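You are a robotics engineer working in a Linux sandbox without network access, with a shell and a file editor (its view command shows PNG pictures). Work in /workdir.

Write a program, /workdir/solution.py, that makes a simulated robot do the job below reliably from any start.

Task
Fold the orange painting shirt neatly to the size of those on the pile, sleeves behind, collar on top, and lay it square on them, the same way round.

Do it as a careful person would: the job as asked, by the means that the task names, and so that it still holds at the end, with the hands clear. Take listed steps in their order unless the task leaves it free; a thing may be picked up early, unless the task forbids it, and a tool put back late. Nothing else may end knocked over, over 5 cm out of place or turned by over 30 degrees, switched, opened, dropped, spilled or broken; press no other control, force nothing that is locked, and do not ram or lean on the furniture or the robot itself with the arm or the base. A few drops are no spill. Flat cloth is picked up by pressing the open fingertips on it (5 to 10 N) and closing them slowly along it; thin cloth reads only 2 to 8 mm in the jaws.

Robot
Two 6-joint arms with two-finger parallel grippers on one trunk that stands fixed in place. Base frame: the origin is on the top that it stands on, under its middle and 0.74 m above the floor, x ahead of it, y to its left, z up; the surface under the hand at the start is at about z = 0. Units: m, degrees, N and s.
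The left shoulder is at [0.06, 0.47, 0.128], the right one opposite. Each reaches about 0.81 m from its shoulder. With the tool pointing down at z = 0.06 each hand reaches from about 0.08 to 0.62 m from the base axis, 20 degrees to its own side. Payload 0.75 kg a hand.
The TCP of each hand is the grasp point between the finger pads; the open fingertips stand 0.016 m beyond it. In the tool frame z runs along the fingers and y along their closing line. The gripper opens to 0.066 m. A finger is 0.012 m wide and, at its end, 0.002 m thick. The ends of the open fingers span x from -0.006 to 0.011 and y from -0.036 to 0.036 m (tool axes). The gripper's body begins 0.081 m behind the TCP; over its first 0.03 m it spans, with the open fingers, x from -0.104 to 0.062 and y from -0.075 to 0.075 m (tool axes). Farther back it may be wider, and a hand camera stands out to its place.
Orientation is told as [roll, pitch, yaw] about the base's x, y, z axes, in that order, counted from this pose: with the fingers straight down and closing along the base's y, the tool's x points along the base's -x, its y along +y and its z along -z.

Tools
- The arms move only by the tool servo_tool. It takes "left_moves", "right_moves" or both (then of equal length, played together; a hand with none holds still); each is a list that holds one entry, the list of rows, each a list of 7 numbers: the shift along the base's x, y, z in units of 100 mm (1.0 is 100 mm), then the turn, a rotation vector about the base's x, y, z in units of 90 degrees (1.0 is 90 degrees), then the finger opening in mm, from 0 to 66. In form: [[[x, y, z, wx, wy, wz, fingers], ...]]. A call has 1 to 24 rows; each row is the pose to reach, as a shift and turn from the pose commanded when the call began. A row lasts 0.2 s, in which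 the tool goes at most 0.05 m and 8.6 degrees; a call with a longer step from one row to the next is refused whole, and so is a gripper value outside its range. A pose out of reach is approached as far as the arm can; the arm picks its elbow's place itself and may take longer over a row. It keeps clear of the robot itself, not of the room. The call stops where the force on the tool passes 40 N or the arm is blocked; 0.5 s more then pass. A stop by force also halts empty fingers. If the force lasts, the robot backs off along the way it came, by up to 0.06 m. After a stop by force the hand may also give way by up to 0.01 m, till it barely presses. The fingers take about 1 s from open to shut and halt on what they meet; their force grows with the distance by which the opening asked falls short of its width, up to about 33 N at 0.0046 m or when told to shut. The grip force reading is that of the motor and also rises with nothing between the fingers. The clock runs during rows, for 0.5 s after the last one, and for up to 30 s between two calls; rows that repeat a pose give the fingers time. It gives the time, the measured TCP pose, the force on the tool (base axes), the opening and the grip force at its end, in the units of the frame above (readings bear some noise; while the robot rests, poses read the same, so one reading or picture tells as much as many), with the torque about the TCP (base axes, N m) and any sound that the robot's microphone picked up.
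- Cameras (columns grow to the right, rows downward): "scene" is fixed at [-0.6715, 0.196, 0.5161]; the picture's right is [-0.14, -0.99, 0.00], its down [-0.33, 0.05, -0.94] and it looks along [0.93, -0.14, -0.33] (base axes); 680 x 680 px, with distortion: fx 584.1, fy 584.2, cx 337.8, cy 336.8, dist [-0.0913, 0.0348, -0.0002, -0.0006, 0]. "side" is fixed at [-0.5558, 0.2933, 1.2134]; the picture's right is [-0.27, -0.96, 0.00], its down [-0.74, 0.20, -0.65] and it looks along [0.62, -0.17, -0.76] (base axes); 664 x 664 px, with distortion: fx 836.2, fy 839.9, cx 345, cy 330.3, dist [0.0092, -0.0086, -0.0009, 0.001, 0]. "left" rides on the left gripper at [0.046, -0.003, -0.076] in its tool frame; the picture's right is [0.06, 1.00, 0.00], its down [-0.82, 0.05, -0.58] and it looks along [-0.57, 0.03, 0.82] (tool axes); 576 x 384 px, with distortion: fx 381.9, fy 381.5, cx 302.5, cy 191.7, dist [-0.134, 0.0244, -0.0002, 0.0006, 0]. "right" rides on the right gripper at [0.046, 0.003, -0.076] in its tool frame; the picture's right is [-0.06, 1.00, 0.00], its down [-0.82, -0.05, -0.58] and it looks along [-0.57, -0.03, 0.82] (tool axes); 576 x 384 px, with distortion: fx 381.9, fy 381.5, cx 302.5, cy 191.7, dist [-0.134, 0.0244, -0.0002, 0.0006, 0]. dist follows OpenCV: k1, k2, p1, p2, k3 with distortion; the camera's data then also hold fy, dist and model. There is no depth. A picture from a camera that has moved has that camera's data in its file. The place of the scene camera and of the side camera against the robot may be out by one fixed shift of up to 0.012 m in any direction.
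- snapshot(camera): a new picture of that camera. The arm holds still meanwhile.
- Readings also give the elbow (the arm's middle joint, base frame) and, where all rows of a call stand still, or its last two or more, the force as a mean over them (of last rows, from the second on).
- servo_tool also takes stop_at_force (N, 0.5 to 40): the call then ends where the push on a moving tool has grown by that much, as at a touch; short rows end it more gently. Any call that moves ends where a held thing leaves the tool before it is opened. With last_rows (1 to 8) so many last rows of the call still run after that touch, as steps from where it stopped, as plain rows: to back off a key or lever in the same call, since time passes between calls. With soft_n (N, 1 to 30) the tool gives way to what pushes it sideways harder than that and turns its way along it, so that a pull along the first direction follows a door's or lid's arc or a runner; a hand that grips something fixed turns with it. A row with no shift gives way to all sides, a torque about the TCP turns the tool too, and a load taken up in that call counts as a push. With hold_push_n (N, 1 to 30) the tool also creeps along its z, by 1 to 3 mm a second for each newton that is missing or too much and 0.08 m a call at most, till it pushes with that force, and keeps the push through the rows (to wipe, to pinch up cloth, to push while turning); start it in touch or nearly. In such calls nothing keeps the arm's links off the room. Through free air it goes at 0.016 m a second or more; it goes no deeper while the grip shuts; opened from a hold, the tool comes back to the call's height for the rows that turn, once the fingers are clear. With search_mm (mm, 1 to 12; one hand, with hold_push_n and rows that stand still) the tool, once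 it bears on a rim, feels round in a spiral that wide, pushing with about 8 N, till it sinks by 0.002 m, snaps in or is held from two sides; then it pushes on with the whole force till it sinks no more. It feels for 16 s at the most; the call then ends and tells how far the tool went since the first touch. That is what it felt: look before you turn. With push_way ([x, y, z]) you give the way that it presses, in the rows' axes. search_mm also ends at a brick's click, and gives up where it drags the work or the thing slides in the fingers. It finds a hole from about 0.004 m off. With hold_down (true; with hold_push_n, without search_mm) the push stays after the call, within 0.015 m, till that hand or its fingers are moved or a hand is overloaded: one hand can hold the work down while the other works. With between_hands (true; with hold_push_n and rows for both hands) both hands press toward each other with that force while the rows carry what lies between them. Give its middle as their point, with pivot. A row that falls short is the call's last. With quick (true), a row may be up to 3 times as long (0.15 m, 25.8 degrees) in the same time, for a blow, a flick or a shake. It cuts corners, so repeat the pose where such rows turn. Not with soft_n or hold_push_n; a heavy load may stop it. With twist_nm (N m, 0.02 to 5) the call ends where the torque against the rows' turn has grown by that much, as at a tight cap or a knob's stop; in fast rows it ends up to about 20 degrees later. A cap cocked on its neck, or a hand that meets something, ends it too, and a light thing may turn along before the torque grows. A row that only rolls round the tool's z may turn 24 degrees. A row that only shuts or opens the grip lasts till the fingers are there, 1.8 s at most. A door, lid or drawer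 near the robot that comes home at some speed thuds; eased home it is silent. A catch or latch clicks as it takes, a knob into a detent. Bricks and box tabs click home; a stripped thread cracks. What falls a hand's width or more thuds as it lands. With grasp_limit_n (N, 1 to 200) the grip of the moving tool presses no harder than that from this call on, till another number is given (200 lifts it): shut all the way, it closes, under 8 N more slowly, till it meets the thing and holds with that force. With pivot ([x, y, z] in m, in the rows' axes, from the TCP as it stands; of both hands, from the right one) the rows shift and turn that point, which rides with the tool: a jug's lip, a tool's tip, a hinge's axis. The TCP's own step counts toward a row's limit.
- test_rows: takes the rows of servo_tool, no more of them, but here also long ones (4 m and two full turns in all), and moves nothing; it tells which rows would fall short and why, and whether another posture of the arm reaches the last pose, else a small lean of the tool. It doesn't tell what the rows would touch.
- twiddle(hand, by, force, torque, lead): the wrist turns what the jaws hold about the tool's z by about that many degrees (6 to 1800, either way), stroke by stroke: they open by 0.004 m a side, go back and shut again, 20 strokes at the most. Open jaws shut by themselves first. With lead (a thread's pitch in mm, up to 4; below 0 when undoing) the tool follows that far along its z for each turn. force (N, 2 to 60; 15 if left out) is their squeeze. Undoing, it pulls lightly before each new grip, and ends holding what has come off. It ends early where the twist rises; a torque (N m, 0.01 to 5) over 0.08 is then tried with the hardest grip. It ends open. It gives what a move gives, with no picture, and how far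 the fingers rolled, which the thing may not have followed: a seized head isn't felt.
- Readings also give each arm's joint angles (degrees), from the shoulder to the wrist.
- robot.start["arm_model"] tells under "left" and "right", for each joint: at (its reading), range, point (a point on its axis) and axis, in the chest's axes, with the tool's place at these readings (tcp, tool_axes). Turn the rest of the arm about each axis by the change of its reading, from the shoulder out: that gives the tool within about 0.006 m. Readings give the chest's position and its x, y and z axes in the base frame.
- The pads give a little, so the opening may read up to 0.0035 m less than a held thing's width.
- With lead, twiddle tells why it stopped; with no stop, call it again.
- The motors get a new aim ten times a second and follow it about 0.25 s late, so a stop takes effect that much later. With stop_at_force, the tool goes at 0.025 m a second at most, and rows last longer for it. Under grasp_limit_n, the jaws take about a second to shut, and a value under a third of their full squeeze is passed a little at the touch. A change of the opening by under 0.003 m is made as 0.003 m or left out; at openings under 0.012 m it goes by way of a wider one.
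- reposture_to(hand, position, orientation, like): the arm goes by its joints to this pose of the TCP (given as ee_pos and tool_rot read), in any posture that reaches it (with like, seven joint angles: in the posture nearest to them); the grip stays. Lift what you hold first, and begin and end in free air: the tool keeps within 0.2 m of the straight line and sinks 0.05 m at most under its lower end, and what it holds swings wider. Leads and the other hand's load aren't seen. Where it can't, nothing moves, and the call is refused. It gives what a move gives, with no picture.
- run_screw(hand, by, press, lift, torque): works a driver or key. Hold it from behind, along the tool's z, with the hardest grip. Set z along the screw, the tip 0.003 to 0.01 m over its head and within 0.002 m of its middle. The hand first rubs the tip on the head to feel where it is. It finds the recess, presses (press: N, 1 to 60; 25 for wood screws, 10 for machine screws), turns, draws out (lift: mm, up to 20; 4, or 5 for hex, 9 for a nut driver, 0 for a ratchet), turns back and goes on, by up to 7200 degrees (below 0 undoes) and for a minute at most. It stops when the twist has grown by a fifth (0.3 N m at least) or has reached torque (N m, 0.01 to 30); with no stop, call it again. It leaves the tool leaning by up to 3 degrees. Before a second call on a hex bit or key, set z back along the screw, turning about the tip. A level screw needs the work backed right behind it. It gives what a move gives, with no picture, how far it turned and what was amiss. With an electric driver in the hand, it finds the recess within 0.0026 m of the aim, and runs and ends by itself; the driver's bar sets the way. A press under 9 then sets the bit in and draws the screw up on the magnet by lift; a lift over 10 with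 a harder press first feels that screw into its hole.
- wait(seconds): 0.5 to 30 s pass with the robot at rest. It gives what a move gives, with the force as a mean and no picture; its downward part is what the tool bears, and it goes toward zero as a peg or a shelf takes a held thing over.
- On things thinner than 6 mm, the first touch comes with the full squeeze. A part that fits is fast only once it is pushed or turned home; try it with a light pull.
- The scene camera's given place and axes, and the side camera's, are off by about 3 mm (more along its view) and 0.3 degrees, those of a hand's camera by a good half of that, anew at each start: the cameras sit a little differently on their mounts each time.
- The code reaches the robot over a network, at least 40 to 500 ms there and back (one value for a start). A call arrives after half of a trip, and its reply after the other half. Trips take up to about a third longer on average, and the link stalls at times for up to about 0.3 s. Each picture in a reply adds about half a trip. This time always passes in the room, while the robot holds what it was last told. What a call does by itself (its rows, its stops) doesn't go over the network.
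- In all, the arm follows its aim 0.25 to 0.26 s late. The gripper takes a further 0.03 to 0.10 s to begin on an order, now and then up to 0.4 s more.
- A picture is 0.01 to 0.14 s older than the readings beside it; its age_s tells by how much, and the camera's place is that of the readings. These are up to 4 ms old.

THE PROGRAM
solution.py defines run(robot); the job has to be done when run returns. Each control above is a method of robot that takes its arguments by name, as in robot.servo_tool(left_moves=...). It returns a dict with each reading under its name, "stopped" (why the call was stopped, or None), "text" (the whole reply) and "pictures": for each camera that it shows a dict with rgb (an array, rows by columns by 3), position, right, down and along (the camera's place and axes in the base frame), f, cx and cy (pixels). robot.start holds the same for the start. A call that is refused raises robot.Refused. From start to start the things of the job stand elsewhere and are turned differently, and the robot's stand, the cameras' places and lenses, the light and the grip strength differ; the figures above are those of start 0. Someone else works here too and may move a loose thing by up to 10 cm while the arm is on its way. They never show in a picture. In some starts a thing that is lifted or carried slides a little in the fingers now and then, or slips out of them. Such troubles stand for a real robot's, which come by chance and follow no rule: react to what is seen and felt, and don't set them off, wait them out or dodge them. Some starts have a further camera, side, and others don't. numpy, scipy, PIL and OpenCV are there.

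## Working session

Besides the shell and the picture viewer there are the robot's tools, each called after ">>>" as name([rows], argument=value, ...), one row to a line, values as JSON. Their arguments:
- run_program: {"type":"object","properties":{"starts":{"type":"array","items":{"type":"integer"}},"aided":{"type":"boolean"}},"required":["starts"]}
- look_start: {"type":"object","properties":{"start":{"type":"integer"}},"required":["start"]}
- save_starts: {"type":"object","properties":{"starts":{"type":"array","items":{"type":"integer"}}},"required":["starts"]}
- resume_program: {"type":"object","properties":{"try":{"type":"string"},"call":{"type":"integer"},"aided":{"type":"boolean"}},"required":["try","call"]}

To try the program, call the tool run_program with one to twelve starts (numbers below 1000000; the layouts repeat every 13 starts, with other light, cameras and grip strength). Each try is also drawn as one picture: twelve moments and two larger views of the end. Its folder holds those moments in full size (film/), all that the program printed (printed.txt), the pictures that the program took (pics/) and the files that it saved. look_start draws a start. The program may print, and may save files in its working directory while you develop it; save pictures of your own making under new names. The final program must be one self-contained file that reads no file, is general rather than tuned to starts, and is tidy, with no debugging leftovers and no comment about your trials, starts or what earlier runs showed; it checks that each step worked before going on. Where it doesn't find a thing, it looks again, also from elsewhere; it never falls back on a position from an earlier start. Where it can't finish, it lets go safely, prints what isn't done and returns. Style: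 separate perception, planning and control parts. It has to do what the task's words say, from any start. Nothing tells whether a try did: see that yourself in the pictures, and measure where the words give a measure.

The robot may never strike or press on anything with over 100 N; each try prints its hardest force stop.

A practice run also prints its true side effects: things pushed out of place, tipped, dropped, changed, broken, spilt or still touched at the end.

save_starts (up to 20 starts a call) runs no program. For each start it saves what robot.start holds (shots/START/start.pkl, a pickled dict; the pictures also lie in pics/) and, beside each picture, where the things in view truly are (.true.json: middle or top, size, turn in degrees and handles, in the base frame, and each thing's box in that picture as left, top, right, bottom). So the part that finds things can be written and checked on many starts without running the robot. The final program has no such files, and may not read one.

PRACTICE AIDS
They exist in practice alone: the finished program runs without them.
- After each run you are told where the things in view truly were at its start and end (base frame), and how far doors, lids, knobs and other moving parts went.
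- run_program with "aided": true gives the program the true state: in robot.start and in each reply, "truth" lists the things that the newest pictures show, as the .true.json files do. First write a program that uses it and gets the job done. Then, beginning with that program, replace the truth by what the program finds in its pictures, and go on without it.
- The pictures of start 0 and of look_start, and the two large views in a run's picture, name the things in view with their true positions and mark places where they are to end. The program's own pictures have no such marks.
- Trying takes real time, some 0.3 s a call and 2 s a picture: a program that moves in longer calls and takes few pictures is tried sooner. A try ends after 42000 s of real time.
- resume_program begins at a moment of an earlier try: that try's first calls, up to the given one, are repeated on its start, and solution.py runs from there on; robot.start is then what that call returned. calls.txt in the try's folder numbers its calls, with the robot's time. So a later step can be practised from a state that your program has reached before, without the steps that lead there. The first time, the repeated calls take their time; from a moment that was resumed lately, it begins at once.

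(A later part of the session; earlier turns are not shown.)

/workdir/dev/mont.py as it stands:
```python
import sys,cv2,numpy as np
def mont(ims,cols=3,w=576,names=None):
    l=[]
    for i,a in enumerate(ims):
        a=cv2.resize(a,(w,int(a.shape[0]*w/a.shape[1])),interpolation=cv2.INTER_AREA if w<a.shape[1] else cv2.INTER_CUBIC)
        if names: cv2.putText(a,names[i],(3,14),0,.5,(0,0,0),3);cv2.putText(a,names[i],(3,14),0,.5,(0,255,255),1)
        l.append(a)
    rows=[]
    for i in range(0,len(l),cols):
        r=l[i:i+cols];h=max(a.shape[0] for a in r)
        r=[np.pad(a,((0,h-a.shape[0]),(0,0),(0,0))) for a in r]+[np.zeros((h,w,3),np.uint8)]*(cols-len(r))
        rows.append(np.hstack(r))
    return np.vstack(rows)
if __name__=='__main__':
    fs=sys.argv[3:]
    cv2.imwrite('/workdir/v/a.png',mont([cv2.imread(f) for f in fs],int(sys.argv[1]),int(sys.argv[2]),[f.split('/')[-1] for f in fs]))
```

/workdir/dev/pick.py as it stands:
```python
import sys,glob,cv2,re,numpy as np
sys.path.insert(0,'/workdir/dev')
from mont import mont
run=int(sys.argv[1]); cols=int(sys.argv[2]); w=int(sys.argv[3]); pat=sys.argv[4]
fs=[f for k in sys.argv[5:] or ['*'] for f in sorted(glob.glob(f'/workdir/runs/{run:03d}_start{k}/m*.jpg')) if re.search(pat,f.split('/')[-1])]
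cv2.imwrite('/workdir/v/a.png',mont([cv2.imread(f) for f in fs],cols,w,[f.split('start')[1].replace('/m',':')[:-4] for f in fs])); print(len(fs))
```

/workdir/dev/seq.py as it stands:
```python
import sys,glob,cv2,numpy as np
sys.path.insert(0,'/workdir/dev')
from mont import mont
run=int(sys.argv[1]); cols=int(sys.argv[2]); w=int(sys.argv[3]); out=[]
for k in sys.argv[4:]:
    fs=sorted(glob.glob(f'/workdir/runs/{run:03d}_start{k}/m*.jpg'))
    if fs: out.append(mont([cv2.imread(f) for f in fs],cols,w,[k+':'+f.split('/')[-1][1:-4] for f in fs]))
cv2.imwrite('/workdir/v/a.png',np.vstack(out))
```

View /workdir/v/a.png

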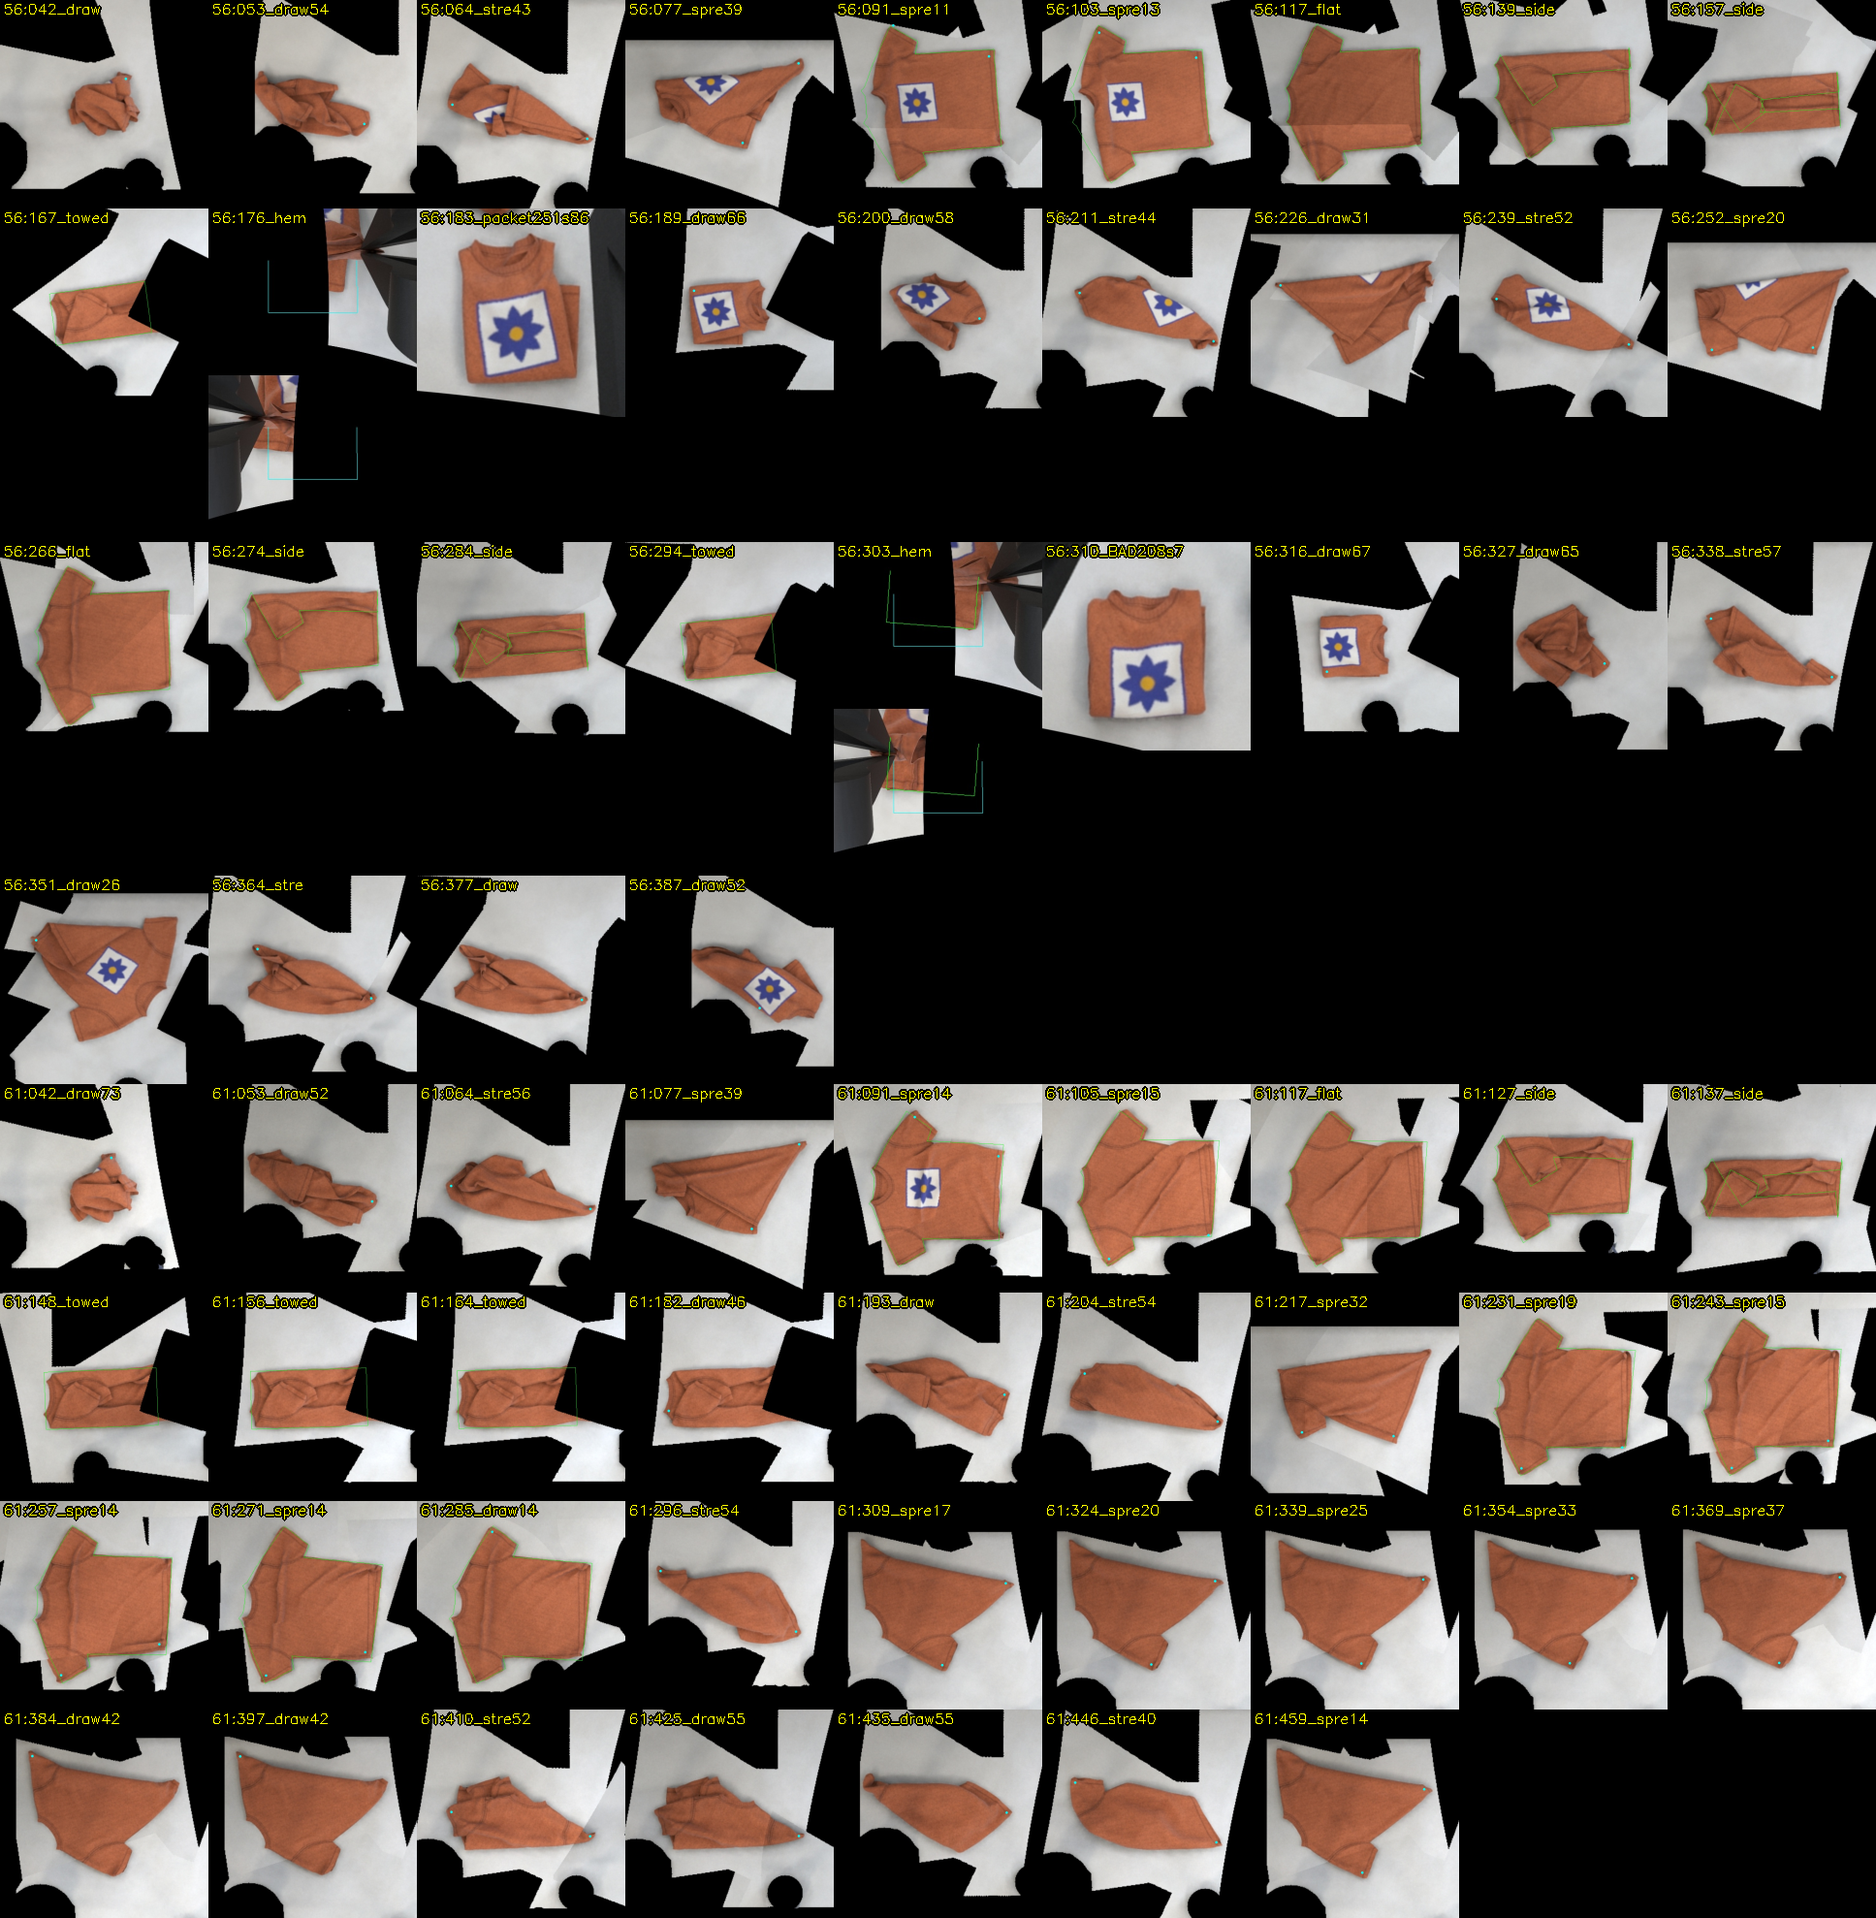

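```bash
cd /workdir/dev; ./py seq.py 21 10 195 52 55 63
```

```text
(no output)
```

View /workdir/v/a.png

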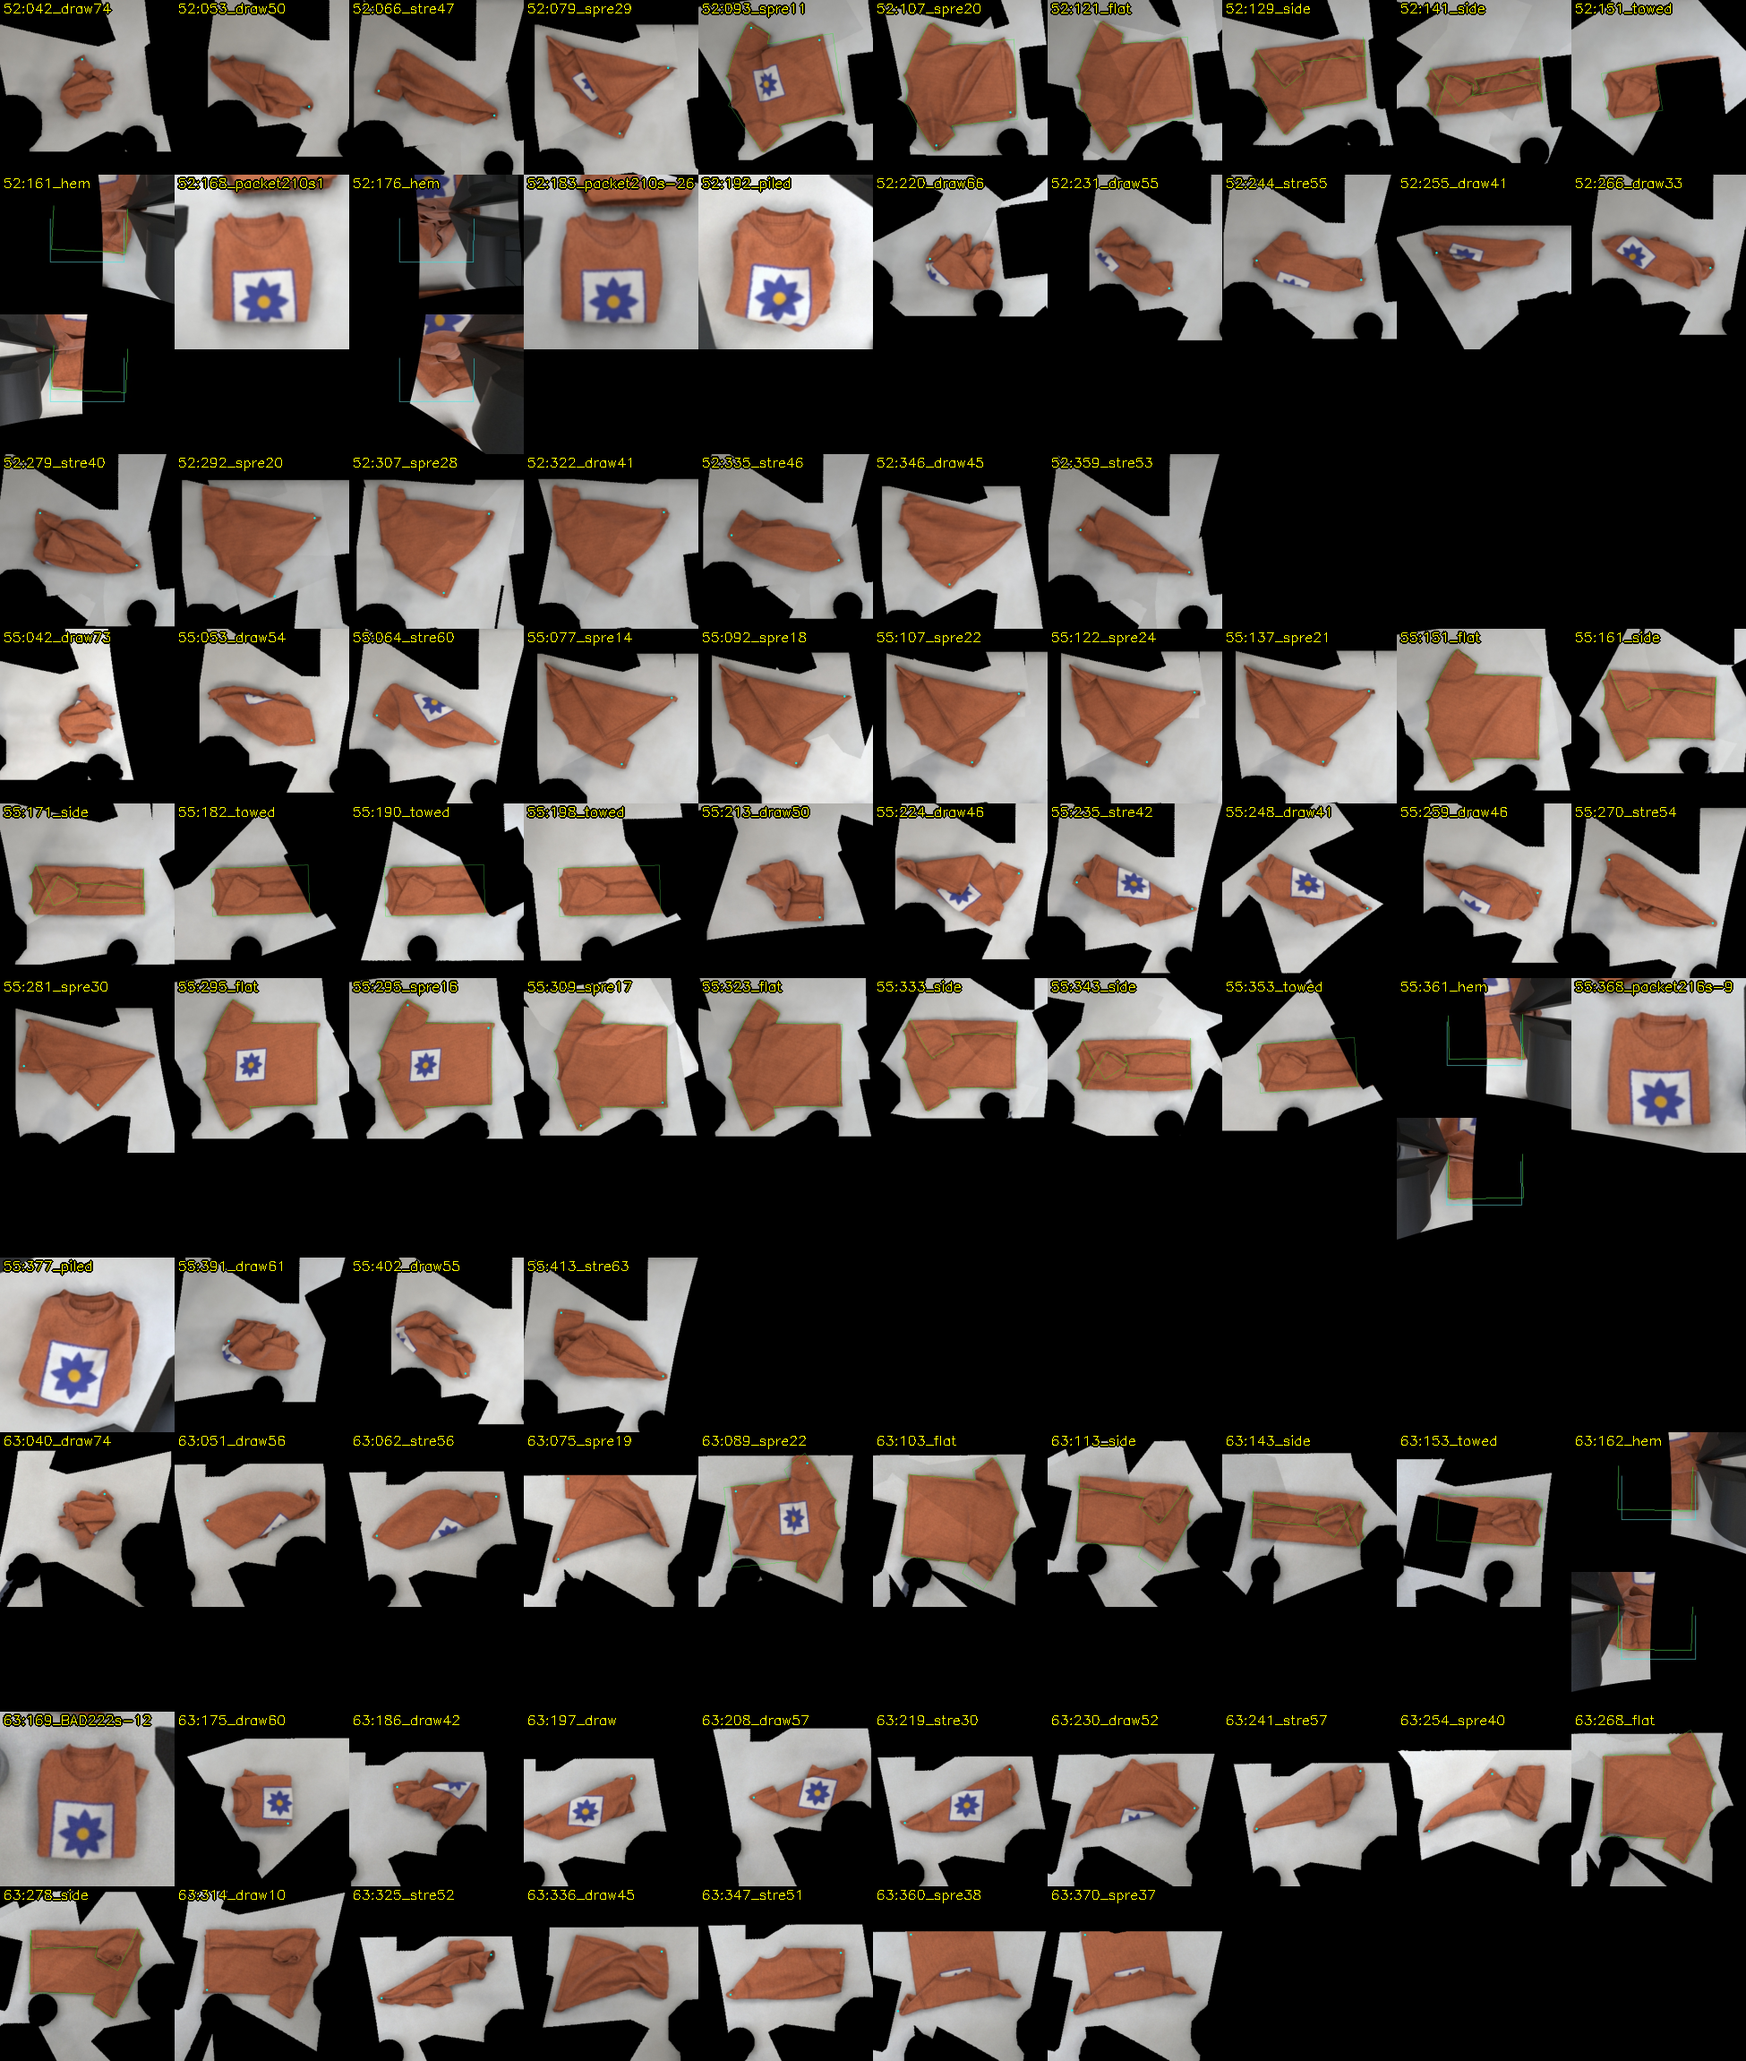

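```bash
cd /workdir/runs; grep "view\|^MOVE\|PINCH" 021_start63/log.txt | sed -n '/^#113/,/^#169/p' | sed 's/ C \[.*//; s/ F \[.*\] w/ w/' | cut -c1-170; echo; grep "view\|^MOVE\|PINCH" 021_start64/log.txt | sed -n '/^#298/,/^#344/p' | sed 's/ C \[.*//; s/ F \[.*\] w/ w/' | cut -c1-170; cd ../dev; ./py pick.py 21 4 480 'm(113|143|153|169|298|318|328|344)' 63 64
```

```text
#113 view right [[0.076, 0.054, 0.018], [0.265, 0.045, 0.013], [0.148, -0.262, 0.015], [0.008, -0.288, 0.019]] [0.186, -0.369, 0.002] 0.71 0.03
MOVE side_fold 1.89 15 from [[0.005, -0.279, 0.0], [0.086, 0.037, 0.0]] to [[0.187, -0.292, 0.018], [0.156, 0.032, 0.014]]
#123 view right [[0.076, 0.054, 0.018], [0.265, 0.045, 0.013], [0.148, -0.262, 0.015], [0.013, -0.292, 0.014]] [0.186, -0.369, 0.002] 0.71 0.03
MOVE side_fold 2.0 15 from [[0.005, -0.277, 0.0], [0.085, 0.039, 0.0]] to [[0.188, -0.29, 0.018], [0.158, 0.034, 0.014]]
#133 view right [[0.076, 0.054, 0.018], [0.265, 0.045, 0.013], [0.148, -0.262, 0.015], [0.017, -0.294, 0.009]] [0.186, -0.369, 0.002] 0.71 0.03
MOVE side_fold 2.57 15 from [[0.005, -0.279, 0.0], [0.085, 0.039, 0.0]] to [[0.187, -0.292, 0.018], [0.158, 0.034, 0.014]]
#138 t=279.6 PINCH r [ 0.0016 -0.2784  0.0038] aim [ 0.005  -0.2793  0.004 ] w 4.2 10.5 
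#138 t=279.6 PINCH l [0.0803 0.0354 0.0031] aim [0.0849 0.039  0.004 ] w 4.2 7.8 
#141 view right [[0.197, 0.041, 0.007], [0.254, 0.044, 0.013], [0.146, -0.258, 0.009], [0.222, -0.298, 0.02]] [0.179, -0.369, 0.002] 0.5 0.035
#143 view right [[0.197, 0.041, 0.007], [0.254, 0.044, 0.013], [0.146, -0.258, 0.009], [0.222, -0.298, 0.02]] [0.179, -0.369, 0.002] 0.5 0.035
#145 view left [[0.197, 0.041, 0.007], [0.254, 0.044, 0.013], [0.146, -0.258, 0.009], [0.222, -0.298, 0.02]] [0.179, -0.369, 0.002] 0.5 0.035
MOVE towing 2.37 16 from [[0.145, 0.032, 0.0], [0.272, 0.031, 0.0]] to [[0.165, 0.25, 0.061], [0.292, 0.248, 0.061]]
#150 t=303.9 PINCH r [0.1467 0.0366 0.0045] aim [0.145  0.0323 0.004 ] w 3.4 8.0 
#150 t=303.9 PINCH l [0.2753 0.0317 0.0035] aim [0.2724 0.0308 0.004 ] w 4.2 5.8 
#153 view right [[0.219, 0.259, 0.048], [0.296, 0.259, 0.04], [0.166, -0.041, 0.009], [0.243, -0.079, 0.02]] [0.201, -0.153, 0.002] 0.49 0.061
MOVE half_fold 2.26 27 from [[0.267, -0.131, 0.0], [0.132, -0.123, 0.0]] to [[0.277, 0.035, 0.02], [0.141, 0.043, 0.02]]
#158 t=322.9 PINCH r [ 0.267  -0.1314  0.0024] aim [ 0.2674 -0.1307  0.004 ] w 3.8 12.2 
#158 t=322.9 PINCH l [ 0.1322 -0.1296  0.0036] aim [ 0.1316 -0.1228  0.004 ] w 3.4 5.8 
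#161 view left [[0.192, -0.009, 0.007], [0.307, -0.023, 0.009], [0.186, -0.133, 0.03], [0.206, -0.137, 0.006]] [0.203, -0.108, 0.122] 0.29 0.141
#162 view right [[0.192, -0.009, 0.007], [0.308, -0.023, 0.009], [0.186, -0.133, 0.03], [0.206, -0.137, 0.006]] [0.203, -0.108, 0.122] 0.29 0.141
#165 view left [[0.189, 0.01, 0.007], [0.307, 0.006, 0.006], [0.192, -0.076, 0.023], [0.204, -0.101, 0.004]] [0.213, 0.043, 0.002] 0.28 0.039
#167 view right [[0.189, 0.01, 0.007], [0.307, 0.006, 0.006], [0.192, -0.076, 0.023], [0.204, -0.101, 0.004]] [0.213, 0.043, 0.002] 0.28 0.039
#169 view left [[0.189, 0.01, 0.007], [0.307, 0.006, 0.006], [0.192, -0.076, 0.023], [0.204, -0.101, 0.004]] [0.213, 0.043, 0.002] 0.28 0.039

#298 view right [[0.158, 0.046, 0.008], [0.39, -0.033, 0.003], [0.393, -0.34, 0.001], [0.101, -0.296, 0.006]] [0.146, -0.377, 0.004] 0.82 0.026
MOVE side_fold 0.1 15 from [[0.365, -0.339, 0.0], [0.364, -0.029, 0.0]] to [[0.171, -0.284, 0.018], [0.331, -0.019, 0.014]]
#303 t=770.0 PINCH r [ 0.3685 -0.3419  0.003 ] aim [ 0.3649 -0.3393  0.004 ] w 4.8 16.1 
#303 t=770.0 PINCH l [ 0.3692 -0.0296  0.0039] aim [ 0.3642 -0.0287  0.004 ] w 4.4 11.1 
#306 view right [[0.166, 0.055, 0.013], [0.335, -0.014, 0.008], [0.163, -0.261, 0.02], [0.107, -0.295, 0.006]] [0.152, -0.377, 0.003] 0.63 0.031
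#308 view right [[0.166, 0.055, 0.013], [0.335, -0.014, 0.008], [0.163, -0.261, 0.02], [0.107, -0.295, 0.006]] [0.152, -0.377, 0.003] 0.63 0.031
MOVE side_fold 0.27 12 from [[0.043, -0.269, 0.0], [0.146, 0.036, 0.0]] to [[0.148, -0.3, 0.018], [0.234, 0.009, 0.014]]
#313 t=793.7 PINCH r [ 0.0391 -0.2658  0.0033] aim [ 0.0425 -0.2685  0.004 ] w 4.1 7.1 
#313 t=793.7 PINCH l [0.1418 0.0352 0.0042] aim [0.1463 0.0355 0.004 ] w 3.7 7.0 
#316 view right [[0.258, 0.023, 0.009], [0.336, -0.015, 0.009], [0.155, -0.259, 0.016], [0.112, -0.291, 0.005]] [0.147, -0.376, 0.003] 0.48 0.036
#318 view right [[0.258, 0.023, 0.009], [0.336, -0.015, 0.009], [0.155, -0.259, 0.016], [0.112, -0.291, 0.005]] [0.147, -0.376, 0.003] 0.48 0.036
#320 view left [[0.258, 0.023, 0.009], [0.336, -0.015, 0.009], [0.155, -0.259, 0.016], [0.112, -0.291, 0.005]] [0.147, -0.376, 0.003] 0.48 0.036
MOVE towing 1.42 17 from [[0.208, 0.028, 0.0], [0.316, -0.015, 0.0]] to [[0.274, 0.244, 0.061], [0.382, 0.202, 0.061]]
#325 t=818.8 PINCH r [0.2105 0.0292 0.0009] aim [0.2079 0.0275 0.004 ] w 4.1 8.0 
#325 t=818.8 PINCH l [ 0.3201 -0.0164  0.0041] aim [ 0.3163 -0.0148  0.004 ] w 3.3 5.6 
#328 view right [[0.332, 0.247, 0.008], [0.403, 0.206, 0.007], [0.206, -0.024, 0.016], [0.162, -0.056, 0.005]] [0.197, -0.143, 0.003] 0.48 0.037
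MOVE half_fold 1.1 27 from [[0.257, -0.135, 0.0], [0.14, -0.108, 0.0]] to [[0.321, 0.07, 0.02], [0.21, 0.115, 0.02]]
#333 t=840.5 PINCH r [ 0.2568 -0.1363  0.0006] aim [ 0.2571 -0.135   0.004 ] w 3.0 7.6 
#333 t=840.5 PINCH l [ 0.1389 -0.1119  0.0028] aim [ 0.1399 -0.1077  0.004 ] w 3.7 4.4 
#336 view left [[0.279, 0.047, 0.01], [0.352, 0.006, 0.007], [0.211, -0.088, 0.013], [0.169, -0.055, 0.059]] [0.225, -0.05, 0.124] 0.28 0.139
#337 view right [[0.279, 0.047, 0.01], [0.352, 0.006, 0.007], [0.21, -0.088, 0.013], [0.169, -0.056, 0.06]] [0.225, -0.05, 0.124] 0.28 0.139
#340 view left [[0.295, 0.074, 0.007], [0.396, 0.013, 0.002], [0.241, -0.036, 0.012], [0.204, 0.031, 0.032]] [0.292, 0.09, 0.016] 0.26 0.054
#342 view left [[0.295, 0.074, 0.007], [0.396, 0.013, 0.002], [0.241, -0.036, 0.012], [0.204, 0.031, 0.032]] [0.292, 0.09, 0.016] 0.26 0.054
#344 view left [[0.295, 0.074, 0.007], [0.396, 0.013, 0.002], [0.241, -0.036, 0.012], [0.204, 0.031, 0.032]] [0.292, 0.09, 0.016] 0.26 0.054
9
```

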